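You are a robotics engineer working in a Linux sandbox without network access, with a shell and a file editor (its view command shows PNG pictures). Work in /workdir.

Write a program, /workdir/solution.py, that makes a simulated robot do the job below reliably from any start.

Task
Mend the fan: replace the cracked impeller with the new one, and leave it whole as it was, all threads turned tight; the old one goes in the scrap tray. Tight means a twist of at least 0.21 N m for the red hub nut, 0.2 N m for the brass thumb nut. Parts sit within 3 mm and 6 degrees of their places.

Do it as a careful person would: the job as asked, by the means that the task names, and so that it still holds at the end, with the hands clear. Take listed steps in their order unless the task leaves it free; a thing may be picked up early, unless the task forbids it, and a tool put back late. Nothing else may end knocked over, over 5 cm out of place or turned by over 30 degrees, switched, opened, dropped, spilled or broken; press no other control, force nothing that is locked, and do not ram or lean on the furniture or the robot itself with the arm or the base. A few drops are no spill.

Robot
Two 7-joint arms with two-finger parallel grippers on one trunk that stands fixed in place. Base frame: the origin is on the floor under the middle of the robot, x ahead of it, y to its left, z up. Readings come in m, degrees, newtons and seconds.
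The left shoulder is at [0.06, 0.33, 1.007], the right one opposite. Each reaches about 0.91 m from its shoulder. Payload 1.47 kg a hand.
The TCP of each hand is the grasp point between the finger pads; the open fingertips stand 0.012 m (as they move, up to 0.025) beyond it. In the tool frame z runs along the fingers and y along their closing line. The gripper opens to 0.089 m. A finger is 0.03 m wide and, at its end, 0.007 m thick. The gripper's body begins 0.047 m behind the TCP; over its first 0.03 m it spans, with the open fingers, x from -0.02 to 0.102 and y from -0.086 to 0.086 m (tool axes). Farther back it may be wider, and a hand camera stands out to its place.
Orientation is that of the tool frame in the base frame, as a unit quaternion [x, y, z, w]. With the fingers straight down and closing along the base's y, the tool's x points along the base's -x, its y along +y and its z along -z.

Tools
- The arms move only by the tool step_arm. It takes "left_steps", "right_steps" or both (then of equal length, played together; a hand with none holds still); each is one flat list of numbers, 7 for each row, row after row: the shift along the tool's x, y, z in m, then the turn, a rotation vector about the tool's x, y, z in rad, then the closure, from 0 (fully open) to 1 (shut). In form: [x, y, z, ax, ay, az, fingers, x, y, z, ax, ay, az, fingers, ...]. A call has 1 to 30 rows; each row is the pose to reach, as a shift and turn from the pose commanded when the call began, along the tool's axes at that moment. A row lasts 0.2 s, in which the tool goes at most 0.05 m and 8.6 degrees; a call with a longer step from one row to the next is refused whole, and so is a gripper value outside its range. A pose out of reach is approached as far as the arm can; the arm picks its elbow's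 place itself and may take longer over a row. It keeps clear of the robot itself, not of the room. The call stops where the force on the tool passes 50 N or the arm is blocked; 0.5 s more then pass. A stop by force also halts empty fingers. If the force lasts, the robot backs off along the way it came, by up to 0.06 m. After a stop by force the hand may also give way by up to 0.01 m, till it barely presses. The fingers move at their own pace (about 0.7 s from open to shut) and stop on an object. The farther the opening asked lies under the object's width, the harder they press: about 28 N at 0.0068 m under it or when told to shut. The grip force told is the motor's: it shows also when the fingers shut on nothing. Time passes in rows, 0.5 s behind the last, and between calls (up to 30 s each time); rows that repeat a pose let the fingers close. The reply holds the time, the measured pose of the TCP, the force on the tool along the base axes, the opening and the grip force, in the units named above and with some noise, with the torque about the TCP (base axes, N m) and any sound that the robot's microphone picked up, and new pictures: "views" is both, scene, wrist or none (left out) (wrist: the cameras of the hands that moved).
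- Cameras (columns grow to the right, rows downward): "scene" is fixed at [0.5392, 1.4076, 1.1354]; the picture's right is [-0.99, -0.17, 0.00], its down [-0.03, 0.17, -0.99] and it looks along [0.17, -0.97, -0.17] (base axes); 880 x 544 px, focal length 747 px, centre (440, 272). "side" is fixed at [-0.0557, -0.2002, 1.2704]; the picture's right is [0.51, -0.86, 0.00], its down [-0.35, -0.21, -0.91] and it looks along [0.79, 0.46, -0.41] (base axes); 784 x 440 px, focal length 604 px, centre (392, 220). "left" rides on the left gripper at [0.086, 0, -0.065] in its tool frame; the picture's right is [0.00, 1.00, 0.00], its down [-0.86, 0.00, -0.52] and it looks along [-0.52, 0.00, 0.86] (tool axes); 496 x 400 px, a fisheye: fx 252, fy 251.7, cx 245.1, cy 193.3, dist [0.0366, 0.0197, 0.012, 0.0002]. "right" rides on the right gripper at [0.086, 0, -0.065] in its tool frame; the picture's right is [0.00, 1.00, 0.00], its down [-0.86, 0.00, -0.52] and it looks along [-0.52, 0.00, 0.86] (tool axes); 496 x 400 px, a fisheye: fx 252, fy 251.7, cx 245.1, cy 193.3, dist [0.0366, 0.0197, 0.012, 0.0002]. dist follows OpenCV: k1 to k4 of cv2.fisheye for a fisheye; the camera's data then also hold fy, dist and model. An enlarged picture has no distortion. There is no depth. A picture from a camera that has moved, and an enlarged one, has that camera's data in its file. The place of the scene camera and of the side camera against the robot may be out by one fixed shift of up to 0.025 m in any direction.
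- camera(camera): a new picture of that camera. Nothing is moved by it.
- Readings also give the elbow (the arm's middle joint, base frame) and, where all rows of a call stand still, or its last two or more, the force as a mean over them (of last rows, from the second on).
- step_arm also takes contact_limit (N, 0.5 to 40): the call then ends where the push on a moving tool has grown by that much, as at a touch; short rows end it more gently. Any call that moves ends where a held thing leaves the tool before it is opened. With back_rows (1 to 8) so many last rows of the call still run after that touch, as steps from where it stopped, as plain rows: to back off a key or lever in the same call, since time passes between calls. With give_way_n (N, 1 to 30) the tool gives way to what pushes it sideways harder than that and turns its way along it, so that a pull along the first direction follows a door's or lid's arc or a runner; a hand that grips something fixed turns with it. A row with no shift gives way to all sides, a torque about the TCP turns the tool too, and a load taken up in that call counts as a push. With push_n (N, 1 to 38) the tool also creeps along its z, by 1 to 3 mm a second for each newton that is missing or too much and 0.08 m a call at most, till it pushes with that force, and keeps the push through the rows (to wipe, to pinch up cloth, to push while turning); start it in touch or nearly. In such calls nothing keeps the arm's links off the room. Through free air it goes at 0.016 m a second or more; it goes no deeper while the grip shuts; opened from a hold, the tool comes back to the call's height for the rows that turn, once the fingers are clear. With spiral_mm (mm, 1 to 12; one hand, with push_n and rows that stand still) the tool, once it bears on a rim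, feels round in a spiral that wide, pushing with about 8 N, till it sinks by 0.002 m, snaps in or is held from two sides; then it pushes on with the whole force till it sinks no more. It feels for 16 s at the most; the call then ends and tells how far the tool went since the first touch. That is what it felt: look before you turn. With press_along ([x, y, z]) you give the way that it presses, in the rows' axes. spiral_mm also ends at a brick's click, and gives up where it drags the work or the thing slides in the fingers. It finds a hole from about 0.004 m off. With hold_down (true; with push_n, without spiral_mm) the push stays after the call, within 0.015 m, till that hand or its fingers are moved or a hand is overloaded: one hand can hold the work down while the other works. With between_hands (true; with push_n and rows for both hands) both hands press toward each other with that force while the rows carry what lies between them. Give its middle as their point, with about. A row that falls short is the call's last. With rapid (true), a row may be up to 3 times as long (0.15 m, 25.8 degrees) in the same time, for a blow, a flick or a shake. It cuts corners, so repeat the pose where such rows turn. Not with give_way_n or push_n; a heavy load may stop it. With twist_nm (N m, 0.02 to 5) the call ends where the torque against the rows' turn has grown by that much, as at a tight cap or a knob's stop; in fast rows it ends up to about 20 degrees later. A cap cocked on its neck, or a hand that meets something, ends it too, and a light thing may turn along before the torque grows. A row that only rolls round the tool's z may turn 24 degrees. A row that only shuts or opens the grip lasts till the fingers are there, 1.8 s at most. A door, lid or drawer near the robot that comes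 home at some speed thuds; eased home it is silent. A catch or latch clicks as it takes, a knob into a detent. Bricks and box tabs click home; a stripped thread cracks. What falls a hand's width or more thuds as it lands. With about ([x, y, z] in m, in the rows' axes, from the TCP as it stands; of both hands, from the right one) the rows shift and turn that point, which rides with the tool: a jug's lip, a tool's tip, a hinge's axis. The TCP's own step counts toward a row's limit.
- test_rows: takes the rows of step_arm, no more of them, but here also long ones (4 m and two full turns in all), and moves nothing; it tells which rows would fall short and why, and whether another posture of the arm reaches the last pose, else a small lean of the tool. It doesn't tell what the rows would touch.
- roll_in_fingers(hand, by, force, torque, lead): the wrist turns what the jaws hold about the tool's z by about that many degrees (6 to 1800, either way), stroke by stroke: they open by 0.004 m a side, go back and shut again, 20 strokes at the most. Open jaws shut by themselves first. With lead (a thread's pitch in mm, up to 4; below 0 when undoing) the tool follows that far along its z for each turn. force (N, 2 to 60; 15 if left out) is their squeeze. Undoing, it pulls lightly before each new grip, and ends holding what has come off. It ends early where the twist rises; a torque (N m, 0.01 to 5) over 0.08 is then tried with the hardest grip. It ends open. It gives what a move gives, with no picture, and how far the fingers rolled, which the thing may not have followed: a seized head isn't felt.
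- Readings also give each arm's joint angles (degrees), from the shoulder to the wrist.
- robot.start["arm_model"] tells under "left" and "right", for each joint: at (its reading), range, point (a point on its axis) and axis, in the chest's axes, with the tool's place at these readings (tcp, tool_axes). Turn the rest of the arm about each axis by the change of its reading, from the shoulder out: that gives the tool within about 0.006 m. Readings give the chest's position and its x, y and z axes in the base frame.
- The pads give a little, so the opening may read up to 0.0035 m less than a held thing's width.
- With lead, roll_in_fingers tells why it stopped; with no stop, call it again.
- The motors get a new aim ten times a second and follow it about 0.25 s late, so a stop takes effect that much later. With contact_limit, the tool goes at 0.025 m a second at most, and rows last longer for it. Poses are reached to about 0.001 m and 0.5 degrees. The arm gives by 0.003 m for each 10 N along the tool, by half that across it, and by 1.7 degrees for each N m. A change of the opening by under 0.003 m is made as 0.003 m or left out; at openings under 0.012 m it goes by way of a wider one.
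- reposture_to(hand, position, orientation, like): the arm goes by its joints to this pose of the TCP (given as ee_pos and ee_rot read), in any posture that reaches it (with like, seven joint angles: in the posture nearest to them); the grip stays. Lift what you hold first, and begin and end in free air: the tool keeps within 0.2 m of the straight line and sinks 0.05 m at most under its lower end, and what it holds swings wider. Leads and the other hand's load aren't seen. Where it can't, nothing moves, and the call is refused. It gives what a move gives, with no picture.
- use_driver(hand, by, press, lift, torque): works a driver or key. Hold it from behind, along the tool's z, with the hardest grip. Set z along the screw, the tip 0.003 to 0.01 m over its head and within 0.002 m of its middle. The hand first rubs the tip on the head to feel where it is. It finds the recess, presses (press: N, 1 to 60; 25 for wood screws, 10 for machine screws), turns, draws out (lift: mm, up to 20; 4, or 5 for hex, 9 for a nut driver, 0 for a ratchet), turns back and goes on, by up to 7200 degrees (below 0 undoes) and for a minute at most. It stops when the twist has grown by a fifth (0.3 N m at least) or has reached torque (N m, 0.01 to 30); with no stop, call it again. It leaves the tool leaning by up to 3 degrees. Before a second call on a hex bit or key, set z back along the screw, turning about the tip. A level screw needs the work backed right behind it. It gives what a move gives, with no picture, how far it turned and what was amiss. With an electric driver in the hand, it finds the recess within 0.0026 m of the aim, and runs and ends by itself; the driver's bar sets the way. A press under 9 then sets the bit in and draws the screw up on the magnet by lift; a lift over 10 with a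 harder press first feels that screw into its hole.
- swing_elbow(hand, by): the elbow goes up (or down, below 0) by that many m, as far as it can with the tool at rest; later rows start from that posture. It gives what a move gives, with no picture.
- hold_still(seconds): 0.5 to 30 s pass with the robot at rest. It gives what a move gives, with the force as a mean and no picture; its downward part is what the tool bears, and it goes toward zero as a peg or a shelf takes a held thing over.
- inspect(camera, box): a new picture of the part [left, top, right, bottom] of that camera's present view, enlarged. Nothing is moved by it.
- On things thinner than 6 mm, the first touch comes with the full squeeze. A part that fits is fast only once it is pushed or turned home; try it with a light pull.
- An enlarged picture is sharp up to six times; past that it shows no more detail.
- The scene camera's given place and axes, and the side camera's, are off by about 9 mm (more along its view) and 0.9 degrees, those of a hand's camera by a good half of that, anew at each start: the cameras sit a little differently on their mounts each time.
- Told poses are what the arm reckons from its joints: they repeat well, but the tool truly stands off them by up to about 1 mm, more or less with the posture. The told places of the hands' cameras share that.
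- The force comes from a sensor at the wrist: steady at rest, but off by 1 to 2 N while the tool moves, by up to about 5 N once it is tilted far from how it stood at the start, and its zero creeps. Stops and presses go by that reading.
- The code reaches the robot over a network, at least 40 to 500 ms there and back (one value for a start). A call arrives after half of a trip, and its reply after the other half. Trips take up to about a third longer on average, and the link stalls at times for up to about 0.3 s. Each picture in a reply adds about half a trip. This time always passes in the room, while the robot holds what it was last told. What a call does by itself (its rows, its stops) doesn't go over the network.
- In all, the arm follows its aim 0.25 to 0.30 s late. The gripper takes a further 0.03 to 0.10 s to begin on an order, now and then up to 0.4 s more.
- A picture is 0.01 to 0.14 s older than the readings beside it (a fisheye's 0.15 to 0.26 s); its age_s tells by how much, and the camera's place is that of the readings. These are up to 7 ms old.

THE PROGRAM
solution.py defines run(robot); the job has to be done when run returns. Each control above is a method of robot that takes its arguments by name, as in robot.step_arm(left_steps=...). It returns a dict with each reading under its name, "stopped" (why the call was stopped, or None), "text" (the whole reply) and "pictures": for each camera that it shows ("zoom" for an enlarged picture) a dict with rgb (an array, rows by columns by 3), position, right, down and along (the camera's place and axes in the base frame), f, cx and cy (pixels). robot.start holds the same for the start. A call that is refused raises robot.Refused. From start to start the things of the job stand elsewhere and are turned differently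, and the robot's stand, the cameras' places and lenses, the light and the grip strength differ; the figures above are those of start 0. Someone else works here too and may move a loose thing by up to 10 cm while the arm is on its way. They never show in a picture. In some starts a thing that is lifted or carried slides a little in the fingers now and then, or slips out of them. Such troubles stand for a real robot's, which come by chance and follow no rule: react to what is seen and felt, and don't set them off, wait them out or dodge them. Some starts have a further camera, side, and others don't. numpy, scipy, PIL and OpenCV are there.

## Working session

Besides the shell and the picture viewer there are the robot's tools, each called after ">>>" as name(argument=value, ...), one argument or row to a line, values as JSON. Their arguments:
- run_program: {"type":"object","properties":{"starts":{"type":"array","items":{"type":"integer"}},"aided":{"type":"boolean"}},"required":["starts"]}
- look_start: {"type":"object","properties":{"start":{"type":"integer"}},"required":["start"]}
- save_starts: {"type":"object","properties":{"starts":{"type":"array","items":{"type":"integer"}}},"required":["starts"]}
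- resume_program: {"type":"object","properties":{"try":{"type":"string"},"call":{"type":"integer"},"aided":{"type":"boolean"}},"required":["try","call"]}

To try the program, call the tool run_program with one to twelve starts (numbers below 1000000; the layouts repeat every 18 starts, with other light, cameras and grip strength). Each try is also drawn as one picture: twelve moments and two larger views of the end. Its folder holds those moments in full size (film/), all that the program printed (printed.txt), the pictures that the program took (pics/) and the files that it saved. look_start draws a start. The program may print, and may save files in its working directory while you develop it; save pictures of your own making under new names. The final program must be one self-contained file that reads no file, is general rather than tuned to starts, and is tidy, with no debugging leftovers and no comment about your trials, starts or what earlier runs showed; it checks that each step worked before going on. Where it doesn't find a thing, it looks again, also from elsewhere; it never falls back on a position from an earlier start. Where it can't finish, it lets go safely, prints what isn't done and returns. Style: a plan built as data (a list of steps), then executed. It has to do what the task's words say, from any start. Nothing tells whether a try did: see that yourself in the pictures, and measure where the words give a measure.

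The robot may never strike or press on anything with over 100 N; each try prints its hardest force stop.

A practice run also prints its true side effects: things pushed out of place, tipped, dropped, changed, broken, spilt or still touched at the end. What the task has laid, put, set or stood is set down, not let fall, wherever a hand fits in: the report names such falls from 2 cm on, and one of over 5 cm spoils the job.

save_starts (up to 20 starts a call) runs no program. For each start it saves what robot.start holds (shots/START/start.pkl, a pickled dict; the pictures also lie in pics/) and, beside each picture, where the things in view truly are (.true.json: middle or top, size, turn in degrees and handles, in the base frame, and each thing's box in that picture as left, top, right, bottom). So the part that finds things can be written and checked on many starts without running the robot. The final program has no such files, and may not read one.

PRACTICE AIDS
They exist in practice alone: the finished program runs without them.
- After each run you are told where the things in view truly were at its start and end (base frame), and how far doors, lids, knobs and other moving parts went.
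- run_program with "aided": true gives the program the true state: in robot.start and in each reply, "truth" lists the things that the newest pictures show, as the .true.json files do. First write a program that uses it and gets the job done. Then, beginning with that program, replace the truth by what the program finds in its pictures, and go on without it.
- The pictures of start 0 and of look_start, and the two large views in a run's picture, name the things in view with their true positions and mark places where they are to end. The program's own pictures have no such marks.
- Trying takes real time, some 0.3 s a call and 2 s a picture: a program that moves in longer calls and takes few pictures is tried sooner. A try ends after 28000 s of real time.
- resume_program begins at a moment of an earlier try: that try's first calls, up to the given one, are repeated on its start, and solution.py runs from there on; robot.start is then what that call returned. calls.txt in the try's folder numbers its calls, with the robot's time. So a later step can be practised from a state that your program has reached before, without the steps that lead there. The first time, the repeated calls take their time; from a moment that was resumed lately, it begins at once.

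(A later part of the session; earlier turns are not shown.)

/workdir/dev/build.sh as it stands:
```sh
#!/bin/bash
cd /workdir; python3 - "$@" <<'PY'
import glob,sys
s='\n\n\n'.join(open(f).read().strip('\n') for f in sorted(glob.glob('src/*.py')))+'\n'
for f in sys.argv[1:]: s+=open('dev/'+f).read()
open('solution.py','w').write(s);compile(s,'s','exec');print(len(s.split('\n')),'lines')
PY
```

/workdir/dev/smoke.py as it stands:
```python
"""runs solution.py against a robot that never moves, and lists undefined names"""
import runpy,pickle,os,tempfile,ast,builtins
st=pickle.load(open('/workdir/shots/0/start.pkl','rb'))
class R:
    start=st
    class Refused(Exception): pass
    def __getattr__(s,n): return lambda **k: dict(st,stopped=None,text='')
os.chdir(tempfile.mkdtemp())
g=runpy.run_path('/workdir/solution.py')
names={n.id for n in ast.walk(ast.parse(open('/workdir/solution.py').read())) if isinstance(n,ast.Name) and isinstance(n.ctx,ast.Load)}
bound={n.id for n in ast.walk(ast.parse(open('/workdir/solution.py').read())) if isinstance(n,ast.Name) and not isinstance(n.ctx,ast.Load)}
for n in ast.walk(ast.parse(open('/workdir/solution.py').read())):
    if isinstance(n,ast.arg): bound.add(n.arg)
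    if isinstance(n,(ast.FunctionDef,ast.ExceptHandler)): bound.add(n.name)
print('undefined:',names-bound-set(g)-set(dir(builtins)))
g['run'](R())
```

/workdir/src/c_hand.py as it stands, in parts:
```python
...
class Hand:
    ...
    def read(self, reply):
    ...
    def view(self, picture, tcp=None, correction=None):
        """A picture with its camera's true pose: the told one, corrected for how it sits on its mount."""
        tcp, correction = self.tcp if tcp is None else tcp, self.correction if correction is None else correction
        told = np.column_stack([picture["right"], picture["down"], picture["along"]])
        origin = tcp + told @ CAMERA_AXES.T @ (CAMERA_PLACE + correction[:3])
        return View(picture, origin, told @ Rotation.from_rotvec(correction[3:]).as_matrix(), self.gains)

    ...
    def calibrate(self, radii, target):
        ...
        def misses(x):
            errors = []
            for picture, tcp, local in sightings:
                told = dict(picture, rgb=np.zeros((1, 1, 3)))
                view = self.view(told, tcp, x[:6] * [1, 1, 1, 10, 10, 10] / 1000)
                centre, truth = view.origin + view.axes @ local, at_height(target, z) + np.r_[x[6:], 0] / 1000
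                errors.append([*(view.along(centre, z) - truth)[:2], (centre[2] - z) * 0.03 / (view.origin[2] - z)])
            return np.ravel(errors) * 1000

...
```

```bash
cd /workdir && python3 - <<'E'
p='src/c_hand.py';s=open(p).read()
s=s.replace("centre, truth = view.origin","centre, known = view.origin").replace("- truth)[:2]","- known)[:2]")
open(p,'w').write(s)
E
dev/build.sh; python3 dev/smoke.py | tail -2; awk 'length>120' solution.py | wc -l; grep -n "truth\|open(" solution.py; cp solution.py dev/solution_v1.py; cat src/d_job.py
```

```text
1240 lines
letting go: the right arm does not reach [ 0.48 -0.49  1.12]
Not done: survey; tune camera; look closer; draw fan near; make room; unscrew first thumb nut; set aside first thumb nut; unscrew second thumb nut; set aside second thumb nut; unscrew third thumb nut; set aside third thumb nut; set aside guard; unscrew hub nut; set aside hub nut; scrap cracked impeller; put on new impeller; put on hub nut; tighten hub nut; put on guard; put on first thumb nut; tighten first thumb nut; put on second thumb nut; tighten second thumb nut; put on third thumb nut; tighten third thumb nut; push fan back; look over; withdraw
0
# ----------------------------------------------------------------------------------------------------- the job

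THUMB_NUTS = ("first thumb nut", "second thumb nut", "third thumb nut")


class Job:
    """What is known about the bench, and the steps of the work. Each step may be repeated after a trouble."""

    def __init__(self, robot):
        self.left, self.right = Hand(robot, "left"), Hand(robot, "right")
        self.nuts = [Part(name, THUMB_NUT, BRASS, post=post) for post, name in enumerate(THUMB_NUTS)]
        self.guard = Part("guard", GUARD, dark_wire)
        self.hub_nut = Part("hub nut", HUB_NUT, RED)
        self.cracked = Part("cracked impeller", IMPELLER, TAN)
        self.new = Part("new impeller", IMPELLER, white, mounted=False)
        self.stack = [self.guard, self.hub_nut, self.cracked, self.new, Part("collar", COLLAR, white)]
        self.parts = {part.name: part for part in self.nuts + self.stack}
        self.fan = self.tray = self.grid = self.bare = None
        self.spin = self.blade_spin = 0.0       # of the first post, and of the blades as they were found
        self.fan_known = False
        self.drawn, self.swung = np.zeros(3), 0.0       # how far the robot has slid and turned the fan

    # Finding

    def place_of(self, part):
        """Where the top of a part is when it sits on the fan."""
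        off_centre = 0.0 if part.post is None else POST_CIRCLE * heading(self.spin + 120.0 * part.post)
        return at_height(self.fan + off_centre, part.kind.seat)

    def uppermost(self):
        return next(part for part in self.stack if part.mounted)

    def examine(self, hand, part, guess, reach=0.005, spread=0.0):
        """Look closely for a part near a guess, and note its place. Tells whether it is there."""
        kind, spin = part.kind, part.spin
        if kind is GUARD:
            view = hand.look(guess, kind.radius + reach)
            if reach > 0.005:
                matches = pattern_matches(view, part, guess, reach, 0.012 if hand.calibrated else CAMERA_DOUBT, 0.001)
                if not matches:
                    return False
                guess = matches[0][1]
                marks = (THUMB_NUT.rings, guess[2] - 0.001), (EYELET_RINGS, guess[2] - EYELET_DEPTH)
                spin += wrap(triangle_spin(view, guess, marks) - spin, kind.symmetry)
            share, top, frame = fit_guard(view, guess, turned(spin))
            top, spin = top if share > 0.4 else None, bearing(frame[:, 0])
        else:
            top = hand.sight(kind.rings, guess, reach, spread)
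            if kind is IMPELLER and top is not None and reach > 0.005:
                matches = pattern_matches(hand.glance(), part, top, 0.004)
                spin = matches[0][2] / 5 if matches else spin
        if top is not None:
            part.top, part.spin = top, spin
        return top is not None

    def visit(self, hand, part, guess, reach, spread):
        """Go above a guess and examine a part there."""
        lean = hand.lean_for(guess)
        back, z = (0.04, TRAVEL + 0.04) if part.kind is GUARD else (0.0, TRAVEL)
        hand.rise()
        hand.opening = part.kind.width + 0.012
        hand.travel(guess - back * heading(hand.outward(guess)), lean=lean, z=z)
        return self.examine(hand, part, guess, reach, spread)

    def overlook(self, hand, point):
        """A view from high up, straight down on a point."""
        hand.travel(point - 0.09 * heading(hand.outward(point)), lean=25.0, z=TRAVEL + 0.12)
        return hand.glance()

    def locate(self, hand, part):
        """Find a part: where it was last seen, or else anywhere round there."""
        last, kind = part.top, part.kind
        if self.visit(hand, part, last, 0.012, kind.thread if part.mounted else 0.0):
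            return
        if part.mounted and self.fan_known:
            self.lose_fan()
        others = [other.top for other in self.parts.values()
                  if other.kind is kind and other is not part and other.top is not None]
        level = at_height(last, kind.seat if part.mounted else BENCH + kind.height)
        for shift in ((0, 0, 0), (-0.06, 0.12, 0), (-0.06, -0.12, 0), (0.08, 0, 0)):
            matches = pattern_matches(self.overlook(hand, level + shift), part, level, 0.25)
            guesses = [top for _, top, _ in matches
                       if top[0] < last[0] + 0.12 and all(apart(top, other) > kind.radius for other in others)]
            for guess in guesses[:3]:
                if self.visit(hand, part, guess, 0.02, 0.008) or self.tip_over(hand, part, guess):
                    return
        raise Trouble(f"the {part.name} is not to be found")

    def tip_over(self, hand, part, guess):
        """If a nut stands on its rim near a guess, push it over onto a face. Tells whether it then lies there."""
        kind = part.kind
        if part.mounted or not kind.thread:
            return False
        hand.travel(guess - CAMERA_PLACE[0] * heading(hand.outward(guess)))
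        guess = at_height(guess, BENCH + kind.radius)
        box = outline(hand.look(guess, kind.radius + 0.02), part, guess, 0.02)
        if box is None or np.abs(box[1] - (kind.height, kind.width)).max() > 0.004:
            return False
        middle, _, axis = box
        push = min(heading(np.array([axis, axis + 180])), key=lambda way: apart(middle + 0.01 * way, part.spot))
        start = at_height(middle - 0.03 * push, BENCH + kind.width - 0.014 + FINGERTIP)
        hand.opening = 0.0
        hand.travel(start, self.clear_yaw(hand, start, 0.0, axis, 180))
        hand.go(start + 0.025 * UP)
        for forward, upward in ((0.0, 0.0), (0.013, 0.013), (0.028, 0.013)):
            if hand.go(start + forward * push + upward * UP, pace=0.003, contact_limit=4):
                break
        return self.visit(hand, part, at_height(middle + 0.02 * push, BENCH + kind.height), 0.02, 0.0)

    def find_fallen(self, hand, part):
        """Find a part that has slipped out of the fingers: back on its pin, or wherever else it came to lie."""
        kind, home, slipped_at = part.kind, self.place_of(part), part.top
        part.mounted = bool(apart(slipped_at, home) < 0.03
                            and self.visit(hand, part, home + kind.thread * UP, 0.012, 0.008)
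                            and apart(part.top, home) < 0.004)
        if not part.mounted:
            if part.top is slipped_at:
                part.top = at_height(slipped_at, BENCH + kind.height)
            self.locate(hand, part)
        part.fallen = False

    def settle_fan(self, centre, spin):
        self.fan, self.spin = at_height(centre, BENCH), self.spin + wrap(spin - self.spin, 120)
        for part in self.parts.values():
            if part.mounted:
                part.top = at_height(self.place_of(part), part.kind.seat if part.top is None else part.top[2])
        self.fan_known = True

    def lose_fan(self):
        self.fan_known = False
        raise Trouble("the fan is not where it was")

    def find_fan(self):
        """Find the fan from what is uppermost on it, unless nothing has put its place in doubt."""
        if not self.fan_known:
            part = self.uppermost()
            self.locate(self.left, part)
            if part is self.guard:
                self.settle_fan(part.top, part.spin)
            else:
                self.overlook(self.left, part.top)
                view = self.left.look(part.top, FRAME_RADIUS + 0.02)
                self.settle_fan(part.top, triangle_spin(view, part.top, (STUD, SHOULDER)))

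    def sight_mark(self, mark, place, back=0.0):
        """The exact middle of a mark of the fan, seen from above or from farther back."""
        hand, (radii, z) = self.left, mark
        lean = hand.load.lean if hand.load else hand.lean_for(place)
        for turn in (0, 50, -50):
            yaw = hand.outward(place) + turn
            hand.travel(place - back * heading(yaw), yaw, lean)
            found = hand.measure(radii, at_height(place, z), 0.004, 0.0)
            if found:
                return found[0].along(found[1], z)
        return self.lose_fan()

    def sight_studs(self):
        studs = np.array([self.sight_mark(STUD, self.place_of(nut)) for nut in self.nuts])
        turns = [wrap(bearing(stud - studs.mean(0)) - self.spin, 120) for stud in studs]
        self.settle_fan(studs.mean(0), self.spin + np.mean(turns))

    def find_tray(self, hand):
        for shift in ((0, 0, 0), (0, 0, 0), (-0.06, 0.1, 0), (-0.06, -0.1, 0), (0, 0, 0)):
            share, middle = match_tray(self.overlook(hand, self.tray + shift), self.tray, 0.15)
            if share > 0.4:
                moved, self.tray = apart(middle, self.tray), middle
                if moved < 0.02:
                    return
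        raise Trouble("the scrap tray is not to be found")

    # Making room

    def loose_things(self, but=None):
        """The middles and radii of what lies on the bench, or is to lie there."""
        things = [(self.tray, TRAY_SIDE * 0.7)]
        for part in self.parts.values():
            places = (part.spot, None if part.mounted else part.top)
            things += [(place, part.kind.radius) for place in places if place is not None and part is not but]
        return things

    def best_spot(self, part, taker):
        """The best place for a part to wait for a hand, or None: on the bare bench, in reach, with room round it."""
        room = distance_transform_edt(self.bare) * apart(self.grid[0, 0], self.grid[0, 1])
        for place, radius in self.loose_things(but=part) + [(self.fan, BASE_RADIUS)]:
            room = np.minimum(room, apart(self.grid, place) - radius)
        giving, taking = apart(self.grid, self.left.shoulder), apart(self.grid, taker.shoulder)
        fit = ((room > max(part.kind.radius + 0.005, 0.04)) & (giving < 0.73) & (taking < 0.77)
               & (apart(self.grid, self.fan) > 0.19) & (self.grid[..., 0] < (self.fan - self.drawn)[0] + 0.02)
               & (np.minimum(giving, taking) > 0.3))
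        strain = np.maximum(np.maximum(giving, taking) - 0.66, 0)
        merit = np.minimum(room - part.kind.radius, 0.05) - 0.5 * strain - 0.1 * apart(self.grid, self.fan)
        if part.kind.thread:        # a nut may roll
            merit += 0.25 * np.minimum(self.grid[..., 0] - self.grid[self.bare][:, 0].min(), 0.18)
        return self.grid[best_cell(np.where(fit, merit, -1))] if fit.any() else None

    def scrapping_hand(self):
        """The left hand, unless the tray is far for it and there is a spot where the right one can take over."""
        far = self.left.lean_for(self.tray) > LEAN_AT_FAN
        return self.right if far and self.best_spot(self.cracked, self.right) is not None else self.left

    def allot_spot(self, part):
        spot = self.best_spot(part, self.scrapping_hand() if part is self.cracked else self.left)
        if spot is None:
            raise Trouble(f"there is no room for the {part.name}")
        part.spot = spot

    def clear_yaw(self, hand, point, lean, spin=0.0, period=10.0, blocked=()):
        """Of the yaws a period apart, the one nearest to outward that clears the fan and is not known as blocked."""
        outward, behind = hand.outward(point), 0.045 + 0.1 * np.sin(np.radians(lean))

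        def cost(yaw):
            ahead, aside = heading(np.array([yaw, yaw + 90])) @ (self.fan - point)
            gap = np.hypot(max(-behind - ahead, ahead - 0.105, 0), max(abs(aside) - 0.086, 0)) - FRAME_RADIUS
            alike = sum(abs(heading(yaw) @ heading(other)) ** 3 for other in blocked)
            return abs(yaw - outward) + 1000 * alike + 100000 * max(0.015 - gap, 0)

        turns = wrap(spin - outward + np.arange(0, 360, period))
        return min(outward + turns[np.abs(turns) < 130], key=cost)

    def slide_fan(self, shift, turn=0.0):
        """Slide the fan over the bench by what is uppermost on it."""
        hand, part, start, spin = self.left, self.uppermost(), self.fan, self.spin
        self.straddle(hand, part, hand.lean_for(part.top + shift))
        hand.grip(part)
        self.drawn = self.drawn + shift
        self.fan_known = False
        hand.go(hand.tcp + shift, hand.yaw + turn, pace=0.006)
        part.top = hand.load_top()
        hand.release(part.kind)
        self.find_fan()
        self.drawn, self.swung = self.drawn - shift + self.fan - start, self.swung + self.spin - spin

    # Handling

    def straddle(self, hand, part, lean=0.0):
        """Bring the open fingers round a part."""
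        self.locate(hand, part)
        lean = max(lean, hand.lean_for(part.top))
        spin, period = (part.spin + 60, 120.0) if part.kind is GUARD else (0.0, 10.0)
        yaw = self.clear_yaw(hand, part.top, lean, spin, period, part.blocked)
        above = GRIP_HEIGHT * UP + 0.015 * np.sin(np.radians(lean)) * (UP - heading(yaw))
        hand.travel(part.top, yaw, lean)
        hand.go(part.top + above + 0.03 * UP)
        if not self.examine(hand, part, part.top):
            raise Trouble(f"the {part.name} is no longer where it was")
        hand.go(part.top + above + 0.018 * UP)
        if hand.go(part.top + above, pace=0.003, contact_limit=5):
            part.blocked += (yaw,)
            raise Trouble(f"the fingers met something at the {part.name}")
        part.blocked = ()

    def pick(self, hand, part, lean=0.0):
        if hand.load is None:
            if part.mounted:
                self.find_fan()
            self.straddle(hand, part, lean)
            hand.grip(part)
            if not hand.lift():
                hand.release(part.kind)
                raise Trouble(f"the {part.name} does not come free")
            if part is self.cracked and part.mounted:
                self.blade_spin = part.spin
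            part.mounted = False

    def set_down(self, hand, place, floor):
        """Put the held part down. Tells whether it did get down to the floor; if not, it is still held."""
        part = hand.load.part
        top, yaw = at_height(place, floor + part.kind.height), self.clear_yaw(hand, place, hand.load.lean)
        hand.travel(top, yaw, hand.load.lean)
        hand.check_load()
        hand.carry(top + 0.04 * UP, yaw)
        if hand.lower(top, yaw, 3) > 0.007:
            hand.rise()
            return False
        part.top, part.spin = at_height(hand.load_top(), top[2]), hand.yaw + hand.load.spin
        hand.release(part.kind)
        hand.rise()
        return True

    def put_aside(self, hand):
        part = hand.load.part
        if part.spot is None:
            self.allot_spot(part)
        for _ in range(3):
            if self.set_down(hand, part.spot, BENCH):
                return
            self.bare &= apart(self.grid, part.spot) > part.kind.radius + 0.04
            self.allot_spot(part)
        raise Trouble(f"the {part.name} finds no free place on the bench")

    def let_go(self):
        """After a trouble: put down what is held, open the fingers, get clear and look for what has fallen."""
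        for hand in (self.right, self.left):
            if hand.load and not hand.load.part.mounted:
                self.put_aside(hand)
            hand.load = None
            hand.fingers(max(hand.opening, hand.width + 0.01))
            hand.rise()
        self.right.rest()
        for part in self.parts.values():
            if part.fallen:
                self.find_fallen(self.left, part)

    def give_up(self, hand):
        """Lower whatever is still held till it bears, open the fingers and get clear."""
        if hand.load:
            hand.go(at_height(hand.tcp, BENCH + FINGERTIP), pace=0.003, contact_limit=3)
            hand.release(hand.load.part.kind)
        hand.rest()

    # The steps

    def survey(self):
        """Look over the bench for the fan, the new impeller, the tray and bare places."""
        self.withdraw()
        views, guards, impellers, trays = [], [], [], []
        for x, lean in ((0.5, 25.0), (0.42, 15.0), (0.52, 40.0)):
            for y in (0.55, 0.33, 0.11, -0.11):
                self.left.go(np.array([x, y, 1.12]), 0.0, lean)
                view = self.left.glance()
                views.append(view)
                ahead = np.array([0.6, view.origin[1], BENCH + IMPELLER.height])
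                guards += pattern_matches(view, self.guard, at_height(ahead, GUARD.seat), 0.3, CAMERA_DOUBT)
                impellers += pattern_matches(view, self.new, ahead, 0.3)
                trays.append(match_tray(view, ahead + [0.02, -0.05, 0.0], 0.3))
            guard, new, tray = (max(found, key=lambda match: match[0], default=(0,))
                                for found in (guards, impellers, trays))
            if guard[0] > 0.28 and new[0] > 0.37 and tray[0] > 0.85:
                self.guard.top, self.new.top, self.tray = guard[1], new[1], tray[1]
                self.grid, self.bare = bare_bench(views, guard[1], min(guard[1][0] - 0.095, new[1][0] - 0.017))
                return
        raise Trouble("the fan, the new impeller and the tray are not all to be seen")

    def tune_camera(self):
        self.find_fan()
        nearest = min((nut.top for nut in self.nuts), key=lambda top: apart(top, self.left.shoulder))
        self.left.calibrate(THUMB_NUT.rings, at_height(nearest, THUMB_NUT.seat))
        for part in self.parts.values():
            if part.mounted:
                part.top = self.place_of(part)
        self.fan_known = False

    def look_closer(self):
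        self.locate(self.left, self.new)
        self.find_tray(self.left)

    def draw_fan_near(self):
        """Bring all three posts within reach of the upright tool, by the shortest way that is free."""
        for _ in range(3):
            self.find_fan()
            posts = [self.place_of(nut) for nut in self.nuts]
            if max(apart(post, self.left.shoulder) for post in posts) <= UPRIGHT_REACH:
                return
            shifts = plane_grid(np.zeros(3), 0.2, 0.005).reshape(-1, 3)
            fit = np.all([apart(post + shifts, self.left.shoulder) < UPRIGHT_REACH - 0.008 for post in posts], axis=0)
            for place, radius in self.loose_things():
                fit &= apart(self.fan + shifts, place) >= min(BASE_RADIUS + radius + 0.005, apart(self.fan, place))
            if fit.any():
                self.slide_fan(min(shifts[fit], key=np.linalg.norm))
        raise Trouble("the fan cannot be brought within reach")

    def make_room(self):
        if self.scrapping_hand() is self.right:
            self.allot_spot(self.cracked)
        if self.best_spot(self.guard, self.left) is None:
            self.cracked.spot = None
        for part in (self.guard, *self.nuts, self.hub_nut):
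            self.allot_spot(part)

    def unscrew(self, part):
        """Turn a nut till it has risen off its thread, and lift it off."""
        hand, kind = self.left, part.kind
        if not part.mounted:
            return
        self.draw_fan_near()
        self.straddle(hand, part)
        free = kind.seat + kind.thread
        for _ in range(4):
            for _ in range(max(2, int((free - part.top[2]) / kind.pitch * 180 / WRIST_RANGE) + 1)):
                hand.regrip(kind, -WRIST_RANGE, kind.seat + TURNING_HEIGHT)
                hand.roll(-2 * WRIST_RANGE, kind.pitch)
            hand.release(kind)
            if not self.examine(hand, part, at_height(part.top, free), spread=kind.thread):
                raise Trouble(f"the {part.name} is not to be seen between the fingers")
            if part.top[2] > free - 0.002:
                hand.go(part.top + GRIP_HEIGHT * UP)
                hand.grip(part)
                if hand.lift():
                    part.mounted = False
                    return
                hand.release(kind)
        raise Trouble(f"the {part.name} does not come off its thread")

    def set_aside(self, part):
        if part.spot is None:
            self.allot_spot(part)
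        self.pick(self.left, part, self.left.lean_for(part.spot))
        self.put_aside(self.left)

    def scrap(self, part):
        """Lay a part in the tray; where that is far, the right hand takes the part over on the bench."""
        hand = self.scrapping_hand()
        if hand is self.right:
            if part.mounted or hand.lean_for(part.top) > 20:
                self.set_aside(part)
            self.left.rest()
            if not hand.calibrated:
                self.locate(hand, part)
                hand.calibrate(part.kind.rings, at_height(part.top, BENCH + part.kind.height))
        self.find_tray(hand)
        self.pick(hand, part, hand.lean_for(self.tray))
        if not self.set_down(hand, self.tray, TRAY_FLOOR):
            raise Trouble(f"the {part.name} does not get down into the tray")
        self.find_tray(hand)
        self.locate(hand, part)
        if apart(part.top, self.tray) > 0.03 or part.top[2] > TRAY_FLOOR + part.kind.height + 0.006:
            raise Trouble(f"the {part.name} does not lie in the tray")
        part.spot = None
        self.right.rest()

    def put_on(self, part):
        """Lower a part over its pin or pins, as far as it goes without turning."""
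        hand, kind = self.left, part.kind
        self.find_fan()
        if kind.thread:
            self.draw_fan_near()
        if kind is GUARD:
            self.sight_studs()
        self.pick(hand, part)
        mark = (HUB_NUT.rings, HUB_NUT.seat) if kind is GUARD else kind.pin
        middle = self.sight_mark(mark, self.place_of(part), 0.0 if kind.thread else CAMERA_PLACE[0])
        top, outward = at_height(middle, kind.seat + kind.thread), hand.outward(middle)
        hand.travel(top, outward, hand.load.lean)
        if not hand.check_load():
            raise Trouble(f"the {part.name} is not to be made out in the fingers")
        spin = self.spin if kind is GUARD else self.blade_spin
        yaw = outward + wrap(spin - hand.load.spin - outward, kind.symmetry)
        hand.travel(top, yaw, hand.load.lean)
        for rise in (0.008, 0.004):
            hand.carry(at_height(top, kind.pin[1] + kind.height + rise), yaw)
        if hand.lower(top, yaw, 5) > 0.002 and hand.feel_in(top) > 0.002:
            raise Trouble(f"the {part.name} does not go on")
        part.top, part.spin, part.mounted = top, hand.yaw + hand.load.spin, True
        hand.release(kind)
        seen = self.examine(hand, part, top, spread=0.004) if kind.thread else self.visit(hand, part, top, 0.012, 0.0)
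        if not seen or apart(part.top, top) > 0.003 or abs(part.top[2] - top[2]) > 0.003:
            part.fallen = True
            raise Trouble(f"the {part.name} does not sit in its place")
        part.top = top

    def seated(self, hand, part):
        return (self.examine(hand, part, at_height(part.top, part.kind.seat), spread=part.kind.thread)
                and part.top[2] < part.kind.seat + 0.0015)

    def tighten(self, part):
        """Run a nut down its thread, then turn it on by small steps till it bears the twist asked for at rest."""
        hand, kind = self.left, part.kind
        z = kind.seat + TURNING_HEIGHT
        if np.linalg.norm(hand.tcp - part.top) < 0.025:
            hand.go(at_height(part.top, z + kind.thread), lean=0.0)
        else:
            self.draw_fan_near()
            self.straddle(hand, part)
        zero, borne = hand.twist, 0.0
        for _ in range(16):
            hand.regrip(kind, WRIST_RANGE, z)
            if hand.roll(2 * WRIST_RANGE, kind.pitch, twist_nm=0.15) and self.seated(hand, part):
                break
        else:
            raise Trouble(f"the {part.name} does not run down its thread")
        hand.regrip(kind, 90, z)
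        for turn in range(0, 180, 3):
            hand.roll(3, 0.0)
            borne = max(borne, hand.twist - zero)
            if hand.twist - zero > kind.tight + np.interp(turn, (60, 180), (0.08, 0.02)):
                break
        hand.release(kind)
        hand.rise()
        if borne < kind.tight + 0.02:
            raise Trouble(f"the {part.name} bears only {borne:.2f} N m")
        print(f"The {part.name} bears {borne:.2f} N m.")

    def push_fan_back(self):
        for slack in (0.003, 0.003, 0.006, 0.02):
            self.find_fan()
            if np.linalg.norm(self.drawn) < slack:
                return
            self.slide_fan(-self.drawn, -self.swung)
        raise Trouble("the fan does not go back to its place")

    def look_over(self):
        """See that the guard and its nuts are down in their places."""
        self.fan_known = False
        self.find_fan()
        for part in (self.guard, *self.nuts):
            self.locate(self.left, part)
            if np.linalg.norm(part.top - self.place_of(part)) > 0.004:
                raise Trouble(f"the {part.name} is not in its place")

    def withdraw(self):
        self.right.rest()
        self.left.rest()


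PLAN = [
    ("survey", None),
    ("tune_camera", None),
    ("look_closer", None),
    ("draw_fan_near", None),
    ("make_room", None),
    *[(action, nut) for nut in THUMB_NUTS for action in ("unscrew", "set_aside")],
    ("set_aside", "guard"),
    ("unscrew", "hub nut"),
    ("set_aside", "hub nut"),
    ("scrap", "cracked impeller"),
    ("put_on", "new impeller"),
    ("put_on", "hub nut"),
    ("tighten", "hub nut"),
    ("put_on", "guard"),
    *[(action, nut) for nut in THUMB_NUTS for action in ("put_on", "tighten")],
    ("push_fan_back", None),
    ("look_over", None),
    ("withdraw", None),
]
ATTEMPTS = 6


def wording(step):
    return " ".join(filter(None, step)).replace("_", " ")


def carry_out(job, step, troubles):
    """Do one step, letting go and beginning it anew after each trouble. Tells whether it was done."""
    action, name = step
    for _ in range(ATTEMPTS):
        try:
            getattr(job, action)(*([job.parts[name]] if name else []))
            return True
        except troubles as trouble:
            print(f"{wording(step)}: {trouble}")
        for _ in range(2):
            try:
                job.let_go()
                break
            except troubles as trouble:
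                print(f"letting go: {trouble}")
    return False


def run(robot):
    job, troubles = Job(robot), (Trouble, robot.Refused, ValueError)      # the last from a fit that breaks down
    for number, step in enumerate(PLAN):
        if not carry_out(job, step, troubles):
            for hand in (job.right, job.left):
                with suppress(*troubles):
                    job.give_up(hand)
            print("Not done: " + "; ".join(map(wording, PLAN[number:])))
            return
    print("The fan is mended.")
```

>>> run_program(
  starts=[1008,1009,1010,1011,1012,1013,1014,1015,1016,1017,1018,1019],
  aided=false,
)

```text
start 1008: the program ran to its end; ended at 1075 s after 501 calls; force stops 0; side effects: none; picture: runs/033_start1008/film.png
truly, at the start (base frame, m): fan motor middle [0.667, 0.301, 0.806], turned -47.0 degrees; new impeller middle [0.599, 0.026, 0.754], turned -100.0 degrees; fan guard middle [0.673, 0.307, 0.866], turned -47.0 degrees; red hub nut middle [0.667, 0.301, 0.835], turned -47.0 degrees; brass thumb nut middle [0.729, 0.358, 0.867], turned -47.0 degrees; brass thumb nut middle [0.587, 0.326, 0.867], turned -47.0 degrees; brass thumb nut middle [0.685, 0.219, 0.867], turned -47.0 degrees; cracked impeller middle [0.667, 0.301, 0.814], turned -47.0 degrees; scrap top [0.786, -0.045, 0.744], turned -90.0 degrees
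truly, at the end (base frame, m): fan motor middle [0.667, 0.301, 0.806], turned -48.0 degrees; new impeller middle [0.667, 0.301, 0.814], turned -49.0 degrees; fan guard middle [0.674, 0.307, 0.866], turned -47.0 degrees; red hub nut middle [0.667, 0.301, 0.835], turned -111.0 degrees; brass thumb nut middle [0.729, 0.358, 0.867], turned -117.0 degrees; brass thumb nut middle [0.586, 0.326, 0.867], turned -108.0 degrees; brass thumb nut middle [0.685, 0.219, 0.867], turned -122.0 degrees; cracked impeller middle [0.789, -0.044, 0.758], turned -77.0 degrees; scrap top [0.786, -0.045, 0.744], turned -90.0 degrees; yellow lead middle [0.632, -0.439, 0.743]
The hub nut bears 0.44 N m.
The first thumb nut bears 0.31 N m.
The second thumb nut bears 0.38 N m.
The third thumb nut bears 0.34 N m.
The fan is mended.

start 1009: the program ran to its end; ended at 1102 s after 578 calls; force stops 0; side effects: none; picture: runs/033_start1009/film.png
truly, at the start (base frame, m): fan motor middle [0.689, 0.176, 0.806], turned -103.0 degrees; new impeller middle [0.546, -0.194, 0.754], turned -110.0 degrees; fan guard middle [0.697, 0.174, 0.866], turned -103.0 degrees; red hub nut middle [0.689, 0.176, 0.835], turned -103.0 degrees; brass thumb nut middle [0.771, 0.158, 0.867], turned -103.0 degrees; brass thumb nut middle [0.664, 0.256, 0.867], turned -103.0 degrees; brass thumb nut middle [0.632, 0.115, 0.867], turned -103.0 degrees; cracked impeller middle [0.689, 0.177, 0.814], turned -103.0 degrees; scrap top [0.736, -0.145, 0.744], turned -90.0 degrees; scrap tray middle [0.736, -0.145, 0.755], turned -90.0 degrees
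truly, at the end (base frame, m): fan motor middle [0.69, 0.176, 0.806], turned -101.0 degrees; new impeller middle [0.69, 0.177, 0.814], turned -101.0 degrees; fan guard middle [0.698, 0.175, 0.866], turned -101.0 degrees; red hub nut middle [0.69, 0.176, 0.835], turned -179.0 degrees; brass thumb nut middle [0.772, 0.161, 0.867], turned 110.0 degrees; brass thumb nut middle [0.662, 0.256, 0.867], turned -162.0 degrees; brass thumb nut middle [0.635, 0.113, 0.867], turned -162.0 degrees; cracked impeller middle [0.738, -0.142, 0.758], turned -125.0 degrees; scrap top [0.736, -0.145, 0.744], turned -90.0 degrees; yellow lead middle [0.582, -0.54, 0.743]; yellow plug middle [0.71, -0.51, 0.748], turned -90.0 degrees; yellow plug middle [0.71, -0.57, 0.748], turned -90.0 degrees
unscrew first thumb nut: the first thumb nut slipped out of the fingers
put on new impeller: the new impeller is no longer where it was
The hub nut bears 0.41 N m.
The first thumb nut bears 0.31 N m.
The second thumb nut bears 0.34 N m.
The third thumb nut bears 0.30 N m.
The fan is mended.

start 1010: the program ran to its end; ended at 603 s after 390 calls; force stops 0; side effects: none; picture: runs/033_start1010/film.png
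truly, at the start (base frame, m): fan motor middle [0.63, 0.061, 0.806], turned -137.0 degrees; new impeller middle [0.492, -0.209, 0.754], turned -5.0 degrees; fan guard middle [0.636, 0.054, 0.866], turned -137.0 degrees; red hub nut middle [0.63, 0.061, 0.835], turned -137.0 degrees; brass thumb nut middle [0.688, -0.001, 0.867], turned -137.0 degrees; brass thumb nut middle [0.655, 0.141, 0.867], turned -137.0 degrees; brass thumb nut middle [0.548, 0.042, 0.867], turned -137.0 degrees; cracked impeller middle [0.63, 0.061, 0.814], turned -137.0 degrees; scrap top [0.686, -0.245, 0.744], turned -90.0 degrees; scrap tray middle [0.686, -0.245, 0.755], turned -90.0 degrees
truly, at the end (base frame, m): fan motor middle [0.597, 0.076, 0.806], turned -142.0 degrees; new impeller middle [0.492, -0.209, 0.754], turned -5.0 degrees; fan guard middle [0.601, 0.15, 0.854], turned -171.0 degrees; red hub nut middle [0.597, 0.076, 0.835], turned -142.0 degrees; brass thumb nut middle [0.555, -0.11, 0.747], turned 136.0 degrees; brass thumb nut middle [0.481, -0.08, 0.747], turned 95.0 degrees; brass thumb nut middle [0.496, 0.37, 0.747], turned -151.0 degrees; cracked impeller middle [0.598, 0.076, 0.814], turned -142.0 degrees; scrap top [0.686, -0.245, 0.744], turned -90.0 degrees; yellow lead middle [0.532, -0.64, 0.743]; yellow plug middle [0.66, -0.61, 0.748], turned -90.0 degrees
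set aside guard: the guard slipped out of the fingers
letting go: the guard is not to be found
letting go: the guard is not to be found
set aside guard: the guard is not to be found
letting go: the guard is not to be found
letting go: the guard is not to be found
set aside guard: the guard is not to be found
letting go: the guard is not to be found
letting go: the guard is not to be found
set aside guard: the guard is not to be found
letting go: the guard is not to be found
letting go: the guard is not to be found
set aside guard: the guard is not to be found
letting go: the guard is not to be found
letting go: the guard is not to be found
set aside guard: the guard is not to be found
letting go: the guard is not to be found
letting go: the guard is not to be found
Not done: set aside guard; unscrew hub nut; set aside hub nut; scrap cracked impeller; put on new impeller; put on hub nut; tighten hub nut; put on guard; put on first thumb nut; tighten first thumb nut; put on second thumb nut; tighten second thumb nut; put on third thumb nut; tighten third thumb nut; push fan back; look over; withdraw

start 1011: the program ran to its end; ended at 1254 s after 572 calls; force stops 0; side effects: none; picture: runs/033_start1011/film.png
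truly, at the start (base frame, m): fan motor middle [0.593, 0.296, 0.806], turned -31.0 degrees; new impeller middle [0.49, 0.002, 0.754], turned 26.0 degrees; fan guard middle [0.597, 0.303, 0.866], turned -31.0 degrees; red hub nut middle [0.593, 0.296, 0.835], turned -31.0 degrees; brass thumb nut middle [0.636, 0.368, 0.867], turned -31.0 degrees; brass thumb nut middle [0.509, 0.298, 0.867], turned -31.0 degrees; brass thumb nut middle [0.633, 0.222, 0.867], turned -31.0 degrees; cracked impeller middle [0.592, 0.296, 0.814], turned -31.0 degrees; scrap top [0.716, -0.043, 0.744], turned 131.0 degrees
truly, at the end (base frame, m): fan motor middle [0.592, 0.296, 0.806], turned -32.0 degrees; new impeller middle [0.592, 0.296, 0.814], turned 40.0 degrees; fan guard middle [0.597, 0.304, 0.866], turned -31.0 degrees; red hub nut middle [0.592, 0.296, 0.835], turned -99.0 degrees; brass thumb nut middle [0.636, 0.368, 0.867], turned -101.0 degrees; brass thumb nut middle [0.508, 0.298, 0.867], turned -88.0 degrees; brass thumb nut middle [0.632, 0.222, 0.867], turned -110.0 degrees; cracked impeller middle [0.72, -0.044, 0.758], turned -62.0 degrees; scrap top [0.716, -0.043, 0.744], turned 131.0 degrees; yellow lead middle [0.532, -0.54, 0.743]; yellow plug middle [0.66, -0.51, 0.748], turned -90.0 degrees; yellow plug middle [0.66, -0.57, 0.748], turned -90.0 degrees
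put on new impeller: the new impeller is no longer where it was
The hub nut bears 0.31 N m.
put on guard: the guard slipped out of the fingers
The first thumb nut bears 0.32 N m.
The second thumb nut bears 0.28 N m.
The third thumb nut bears 0.30 N m.
The fan is mended.

start 1012: the program ran to its end; ended at 1083 s after 560 calls; force stops 0; side effects: none; picture: runs/033_start1012/film.png
truly, at the start (base frame, m): fan motor middle [0.704, 0.178, 0.806], turned -103.0 degrees; new impeller middle [0.488, 0.097, 0.754], turned 66.0 degrees; fan guard middle [0.713, 0.176, 0.866], turned -103.0 degrees; red hub nut middle [0.704, 0.178, 0.835], turned -103.0 degrees; brass thumb nut middle [0.786, 0.16, 0.867], turned -103.0 degrees; brass thumb nut middle [0.679, 0.258, 0.867], turned -103.0 degrees; brass thumb nut middle [0.647, 0.116, 0.867], turned -103.0 degrees; cracked impeller middle [0.704, 0.178, 0.814], turned -103.0 degrees; scrap top [0.578, -0.136, 0.744], turned 24.0 degrees; scrap tray middle [0.578, -0.136, 0.755], turned 24.0 degrees
truly, at the end (base frame, m): fan motor middle [0.704, 0.176, 0.806], turned -104.0 degrees; new impeller middle [0.705, 0.175, 0.814], turned 111.0 degrees; fan guard middle [0.713, 0.174, 0.866], turned -104.0 degrees; red hub nut middle [0.704, 0.176, 0.835], turned -170.0 degrees; brass thumb nut middle [0.785, 0.155, 0.867], turned -176.0 degrees; brass thumb nut middle [0.681, 0.257, 0.867], turned -158.0 degrees; brass thumb nut middle [0.645, 0.116, 0.867], turned -157.0 degrees; cracked impeller middle [0.581, -0.136, 0.758], turned -131.0 degrees; scrap top [0.578, -0.136, 0.744], turned 24.0 degrees; yellow lead middle [0.532, -0.49, 0.743]; yellow plug middle [0.66, -0.52,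 0.748], turned -90.0 degrees; yellow plug middle [0.66, -0.46, 0.748], turned -90.0 degrees
put on new impeller: the new impeller is no longer where it was
The hub nut bears 0.38 N m.
The first thumb nut bears 0.33 N m.
The second thumb nut bears 0.30 N m.
The third thumb nut bears 0.33 N m.
The fan is mended.

start 1013: the program ran to its end; ended at 1133 s after 517 calls; force stops 0; side effects: none; picture: runs/033_start1013/film.png
truly, at the start (base frame, m): fan motor middle [0.515, 0.201, 0.806], turned -67.0 degrees; new impeller middle [0.369, -0.061, 0.754], turned 108.0 degrees; fan guard middle [0.524, 0.204, 0.866], turned -67.0 degrees; red hub nut middle [0.515, 0.201, 0.835], turned -67.0 degrees; brass thumb nut middle [0.593, 0.233, 0.867], turned -67.0 degrees; brass thumb nut middle [0.449, 0.252, 0.867], turned -67.0 degrees; brass thumb nut middle [0.505, 0.118, 0.867], turned -67.0 degrees; cracked impeller middle [0.515, 0.201, 0.814], turned -67.0 degrees; scrap top [0.586, -0.145, 0.744], turned -90.0 degrees; scrap tray middle [0.586, -0.145, 0.755], turned -90.0 degrees; leaflet middle [0.838, 0.056, 0.873], turned -100.0 degrees
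truly, at the end (base frame, m): fan motor middle [0.515, 0.201, 0.806], turned -67.0 degrees; new impeller middle [0.515, 0.201, 0.814], turned 148.0 degrees; fan guard middle [0.523, 0.206, 0.866], turned -67.0 degrees; red hub nut middle [0.515, 0.201, 0.835], turned -134.0 degrees; brass thumb nut middle [0.592, 0.234, 0.867], turned -139.0 degrees; brass thumb nut middle [0.448, 0.252, 0.867], turned -131.0 degrees; brass thumb nut middle [0.504, 0.118, 0.867], turned -122.0 degrees; cracked impeller middle [0.589, -0.143, 0.758], turned -87.0 degrees; scrap top [0.586, -0.145, 0.744], turned -90.0 degrees; yellow plug middle [0.56, -0.51, 0.748], turned -90.0 degrees; yellow lead middle [0.432, -0.54, 0.743]; yellow plug middle [0.56, -0.57, 0.748], turned -90.0 degrees
The hub nut bears 0.35 N m.
The first thumb nut bears 0.32 N m.
The second thumb nut bears 0.29 N m.
The third thumb nut bears 0.31 N m.
The fan is mended.

start 1014: the program ran to its end; ended at 1072 s after 523 calls; force stops 0; side effects: none; picture: runs/033_start1014/film.png
truly, at the start (base frame, m): fan motor middle [0.59, 0.348, 0.806], turned -107.0 degrees; new impeller middle [0.452, 0.12, 0.754], turned 164.0 degrees; fan guard middle [0.599, 0.345, 0.866], turned -107.0 degrees; red hub nut middle [0.59, 0.348, 0.835], turned -107.0 degrees; brass thumb nut middle [0.671, 0.323, 0.867], turned -107.0 degrees; brass thumb nut middle [0.572, 0.43, 0.867], turned -107.0 degrees; brass thumb nut middle [0.529, 0.291, 0.867], turned -107.0 degrees; cracked impeller middle [0.591, 0.348, 0.814], turned -107.0 degrees; scrap top [0.636, -0.095, 0.744], turned -90.0 degrees; scrap tray middle [0.636, -0.095, 0.755], turned -90.0 degrees
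truly, at the end (base frame, m): fan motor middle [0.59, 0.348, 0.806], turned -107.0 degrees; new impeller middle [0.59, 0.347, 0.814], turned -180.0 degrees; fan guard middle [0.599, 0.344, 0.866], turned -107.0 degrees; red hub nut middle [0.59, 0.348, 0.835], turned -179.0 degrees; brass thumb nut middle [0.67, 0.323, 0.867], turned -168.0 degrees; brass thumb nut middle [0.571, 0.43, 0.867], turned -171.0 degrees; brass thumb nut middle [0.528, 0.291, 0.867], turned 170.0 degrees; cracked impeller middle [0.638, -0.095, 0.758], turned -147.0 degrees; scrap top [0.636, -0.095, 0.744], turned -90.0 degrees; yellow lead middle [0.482, -0.49, 0.743]; yellow plug middle [0.61, -0.52, 0.748], turned -90.0 degrees; yellow plug middle [0.61, -0.46, 0.748], turned -90.0 degrees
The hub nut bears 0.35 N m.
The first thumb nut bears 0.31 N m.
The second thumb nut bears 0.31 N m.
The third thumb nut bears 0.32 N m.
The fan is mended.

start 1015: the program ran to its end; ended at 1196 s after 555 calls; force stops 0; side effects: none; picture: runs/033_start1015/film.png
truly, at the start (base frame, m): fan motor middle [0.654, 0.142, 0.806], turned -98.0 degrees; new impeller middle [0.541, -0.157, 0.754], turned 30.0 degrees; fan guard middle [0.663, 0.141, 0.866], turned -98.0 degrees; red hub nut middle [0.654, 0.142, 0.835], turned -98.0 degrees; brass thumb nut middle [0.737, 0.13, 0.867], turned -98.0 degrees; brass thumb nut middle [0.623, 0.22, 0.867], turned -98.0 degrees; brass thumb nut middle [0.602, 0.076, 0.867], turned -98.0 degrees; cracked impeller middle [0.654, 0.143, 0.814], turned -98.0 degrees; scrap top [0.736, -0.095, 0.744], turned -90.0 degrees
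truly, at the end (base frame, m): fan motor middle [0.653, 0.143, 0.806], turned -95.0 degrees; new impeller middle [0.653, 0.143, 0.814], turned 48.0 degrees; fan guard middle [0.662, 0.143, 0.866], turned -95.0 degrees; red hub nut middle [0.653, 0.143, 0.835], turned -147.0 degrees; brass thumb nut middle [0.737, 0.136, 0.867], turned -149.0 degrees; brass thumb nut middle [0.617, 0.219, 0.867], turned -145.0 degrees; brass thumb nut middle [0.605, 0.074, 0.867], turned -142.0 degrees; cracked impeller middle [0.738, -0.094, 0.758], turned -106.0 degrees; scrap top [0.736, -0.095, 0.744], turned -90.0 degrees; yellow lead middle [0.582, -0.49, 0.743]; yellow plug middle [0.71, -0.46, 0.748], turned -90.0 degrees; yellow plug middle [0.71, -0.52, 0.748], turned -90.0 degrees
The hub nut bears 0.38 N m.
The first thumb nut bears 0.30 N m.
The second thumb nut bears 0.30 N m.
The third thumb nut bears 0.29 N m.
The fan is mended.

start 1016: the program ran to its end; ended at 1028 s after 561 calls; force stops 0; side effects: none; picture: runs/033_start1016/film.png
truly, at the start (base frame, m): fan motor middle [0.48, 0.031, 0.806], turned -109.0 degrees; new impeller middle [0.356, -0.231, 0.754], turned -58.0 degrees; fan guard middle [0.488, 0.028, 0.866], turned -109.0 degrees; red hub nut middle [0.48, 0.031, 0.835], turned -109.0 degrees; brass thumb nut middle [0.56, 0.004, 0.867], turned -109.0 degrees; brass thumb nut middle [0.464, 0.114, 0.867], turned -109.0 degrees; brass thumb nut middle [0.417, -0.024, 0.867], turned -109.0 degrees; cracked impeller middle [0.48, 0.032, 0.814], turned -109.0 degrees; scrap top [0.586, -0.195, 0.744], turned -90.0 degrees; leaflet middle [0.75, 0.141, 0.873], turned -99.0 degrees; scrap tray middle [0.586, -0.195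, 0.755], turned -90.0 degrees
truly, at the end (base frame, m): fan motor middle [0.48, 0.031, 0.806], turned -109.0 degrees; new impeller middle [0.479, 0.032, 0.814], turned -36.0 degrees; fan guard middle [0.488, 0.028, 0.866], turned -109.0 degrees; red hub nut middle [0.48, 0.031, 0.835], turned 166.0 degrees; brass thumb nut middle [0.559, 0.004, 0.867], turned -171.0 degrees; brass thumb nut middle [0.463, 0.114, 0.867], turned -178.0 degrees; brass thumb nut middle [0.416, -0.024, 0.867], turned -169.0 degrees; cracked impeller middle [0.589, -0.196, 0.758], turned -114.0 degrees; scrap top [0.586, -0.195, 0.744], turned -90.0 degrees; yellow plug middle [0.56, -0.56, 0.748], turned -90.0 degrees; yellow lead middle [0.432, -0.59, 0.743]; yellow plug middle [0.56, -0.62, 0.748], turned -90.0 degrees
put on new impeller: the new impeller is no longer where it was
put on new impeller: the new impeller slipped out of the fingers
The hub nut bears 0.38 N m.
put on guard: the guard slipped out of the fingers
The first thumb nut bears 0.29 N m.
The second thumb nut bears 0.29 N m.
The third thumb nut bears 0.29 N m.
The fan is mended.

start 1017: the program ran to its end; ended at 1038 s after 520 calls; force stops 0; side effects: none; picture: runs/033_start1017/film.png
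truly, at the start (base frame, m): fan motor middle [0.559, 0.204, 0.806], turned -41.0 degrees; new impeller middle [0.484, -0.096, 0.754], turned -25.0 degrees; fan guard middle [0.565, 0.211, 0.866], turned -41.0 degrees; red hub nut middle [0.559, 0.204, 0.835], turned -41.0 degrees; brass thumb nut middle [0.614, 0.268, 0.867], turned -41.0 degrees; brass thumb nut middle [0.477, 0.22, 0.867], turned -41.0 degrees; brass thumb nut middle [0.586, 0.125, 0.867], turned -41.0 degrees; cracked impeller middle [0.559, 0.205, 0.814], turned -41.0 degrees; scrap top [0.686, -0.145, 0.744], turned -90.0 degrees
truly, at the end (base frame, m): fan motor middle [0.559, 0.205, 0.806], turned -41.0 degrees; new impeller middle [0.558, 0.204, 0.814], turned 30.0 degrees; fan guard middle [0.565, 0.21, 0.866], turned -41.0 degrees; red hub nut middle [0.559, 0.205, 0.835], turned -102.0 degrees; brass thumb nut middle [0.614, 0.268, 0.867], turned -96.0 degrees; brass thumb nut middle [0.476, 0.221, 0.867], turned -101.0 degrees; brass thumb nut middle [0.586, 0.125, 0.867], turned -104.0 degrees; cracked impeller middle [0.688, -0.144, 0.758], turned -71.0 degrees; scrap top [0.686, -0.145, 0.744], turned -90.0 degrees; yellow lead middle [0.532, -0.54, 0.743]; yellow plug middle [0.66, -0.51, 0.748], turned -90.0 degrees; yellow plug middle [0.66, -0.57, 0.748], turned -90.0 degrees
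put on hub nut: the hub nut is no longer where it was
The hub nut bears 0.40 N m.
The first thumb nut bears 0.32 N m.
The second thumb nut bears 0.32 N m.
The third thumb nut bears 0.33 N m.
The fan is mended.

start 1018: the program ran to its end; ended at 1021 s after 535 calls; force stops 0; side effects: none; picture: runs/033_start1018/film.png
truly, at the start (base frame, m): fan motor middle [0.523, 0.16, 0.806], turned -17.0 degrees; new impeller middle [0.398, -0.143, 0.754], turned 120.0 degrees; fan guard middle [0.526, 0.169, 0.866], turned -17.0 degrees; red hub nut middle [0.523, 0.16, 0.835], turned -17.0 degrees; brass thumb nut middle [0.547, 0.241, 0.867], turned -17.0 degrees; brass thumb nut middle [0.442, 0.141, 0.867], turned -17.0 degrees; brass thumb nut middle [0.581, 0.099, 0.867], turned -17.0 degrees; cracked impeller middle [0.523, 0.161, 0.814], turned -17.0 degrees; scrap top [0.586, -0.095, 0.744], turned -90.0 degrees; scrap tray middle [0.586, -0.095, 0.755], turned -90.0 degrees
truly, at the end (base frame, m): fan motor middle [0.523, 0.161, 0.806], turned -16.0 degrees; new impeller middle [0.523, 0.16, 0.814], turned 126.0 degrees; fan guard middle [0.527, 0.169, 0.866], turned -17.0 degrees; red hub nut middle [0.523, 0.161, 0.835], turned -76.0 degrees; brass thumb nut middle [0.547, 0.241, 0.867], turned -84.0 degrees; brass thumb nut middle [0.442, 0.141, 0.867], turned -87.0 degrees; brass thumb nut middle [0.581, 0.1, 0.867], turned -148.0 degrees; cracked impeller middle [0.589, -0.096, 0.758], turned -36.0 degrees; scrap top [0.586, -0.095, 0.744], turned -90.0 degrees; yellow lead middle [0.432, -0.49, 0.743]; yellow plug middle [0.56, -0.52, 0.748], turned -90.0 degrees; yellow plug middle [0.56, -0.46, 0.748], turned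 -90.0 degrees
The hub nut bears 0.32 N m.
put on first thumb nut: the first thumb nut slipped out of the fingers
The first thumb nut bears 0.29 N m.
The second thumb nut bears 0.31 N m.
The third thumb nut bears 0.32 N m.
The fan is mended.

start 1019: the program ran to its end; ended at 1166 s after 526 calls; force stops 0; side effects: none; picture: runs/033_start1019/film.png
truly, at the start (base frame, m): fan motor middle [0.615, 0.264, 0.806], turned -64.0 degrees; new impeller middle [0.447, 0.028, 0.754], turned -121.0 degrees; fan guard middle [0.623, 0.267, 0.866], turned -64.0 degrees; red hub nut middle [0.615, 0.264, 0.835], turned -64.0 degrees; brass thumb nut middle [0.691, 0.301, 0.867], turned -64.0 degrees; brass thumb nut middle [0.545, 0.31, 0.867], turned -64.0 degrees; brass thumb nut middle [0.61, 0.18, 0.867], turned -64.0 degrees; cracked impeller middle [0.615, 0.264, 0.814], turned -64.0 degrees; scrap top [0.647, -0.054, 0.744], turned -86.0 degrees; scrap tray middle [0.647, -0.054, 0.755], turned -86.0 degrees
truly, at the end (base frame, m): fan motor middle [0.615, 0.264, 0.806], turned -64.0 degrees; new impeller middle [0.615, 0.264, 0.814], turned -63.0 degrees; fan guard middle [0.623, 0.267, 0.866], turned -64.0 degrees; red hub nut middle [0.615, 0.264, 0.835], turned -129.0 degrees; brass thumb nut middle [0.69, 0.301, 0.867], turned -139.0 degrees; brass thumb nut middle [0.545, 0.31, 0.867], turned -122.0 degrees; brass thumb nut middle [0.609, 0.18, 0.867], turned -123.0 degrees; cracked impeller middle [0.649, -0.053, 0.758], turned -84.0 degrees; scrap top [0.647, -0.054, 0.744], turned -86.0 degrees; yellow lead middle [0.482, -0.54, 0.743]; yellow plug middle [0.61, -0.51, 0.748], turned -90.0 degrees; yellow plug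 middle [0.61, -0.57, 0.748], turned -90.0 degrees
put on new impeller: the new impeller slipped out of the fingers
The hub nut bears 0.32 N m.
The first thumb nut bears 0.33 N m.
The second thumb nut bears 0.29 N m.
The third thumb nut bears 0.29 N m.
The fan is mended.
```

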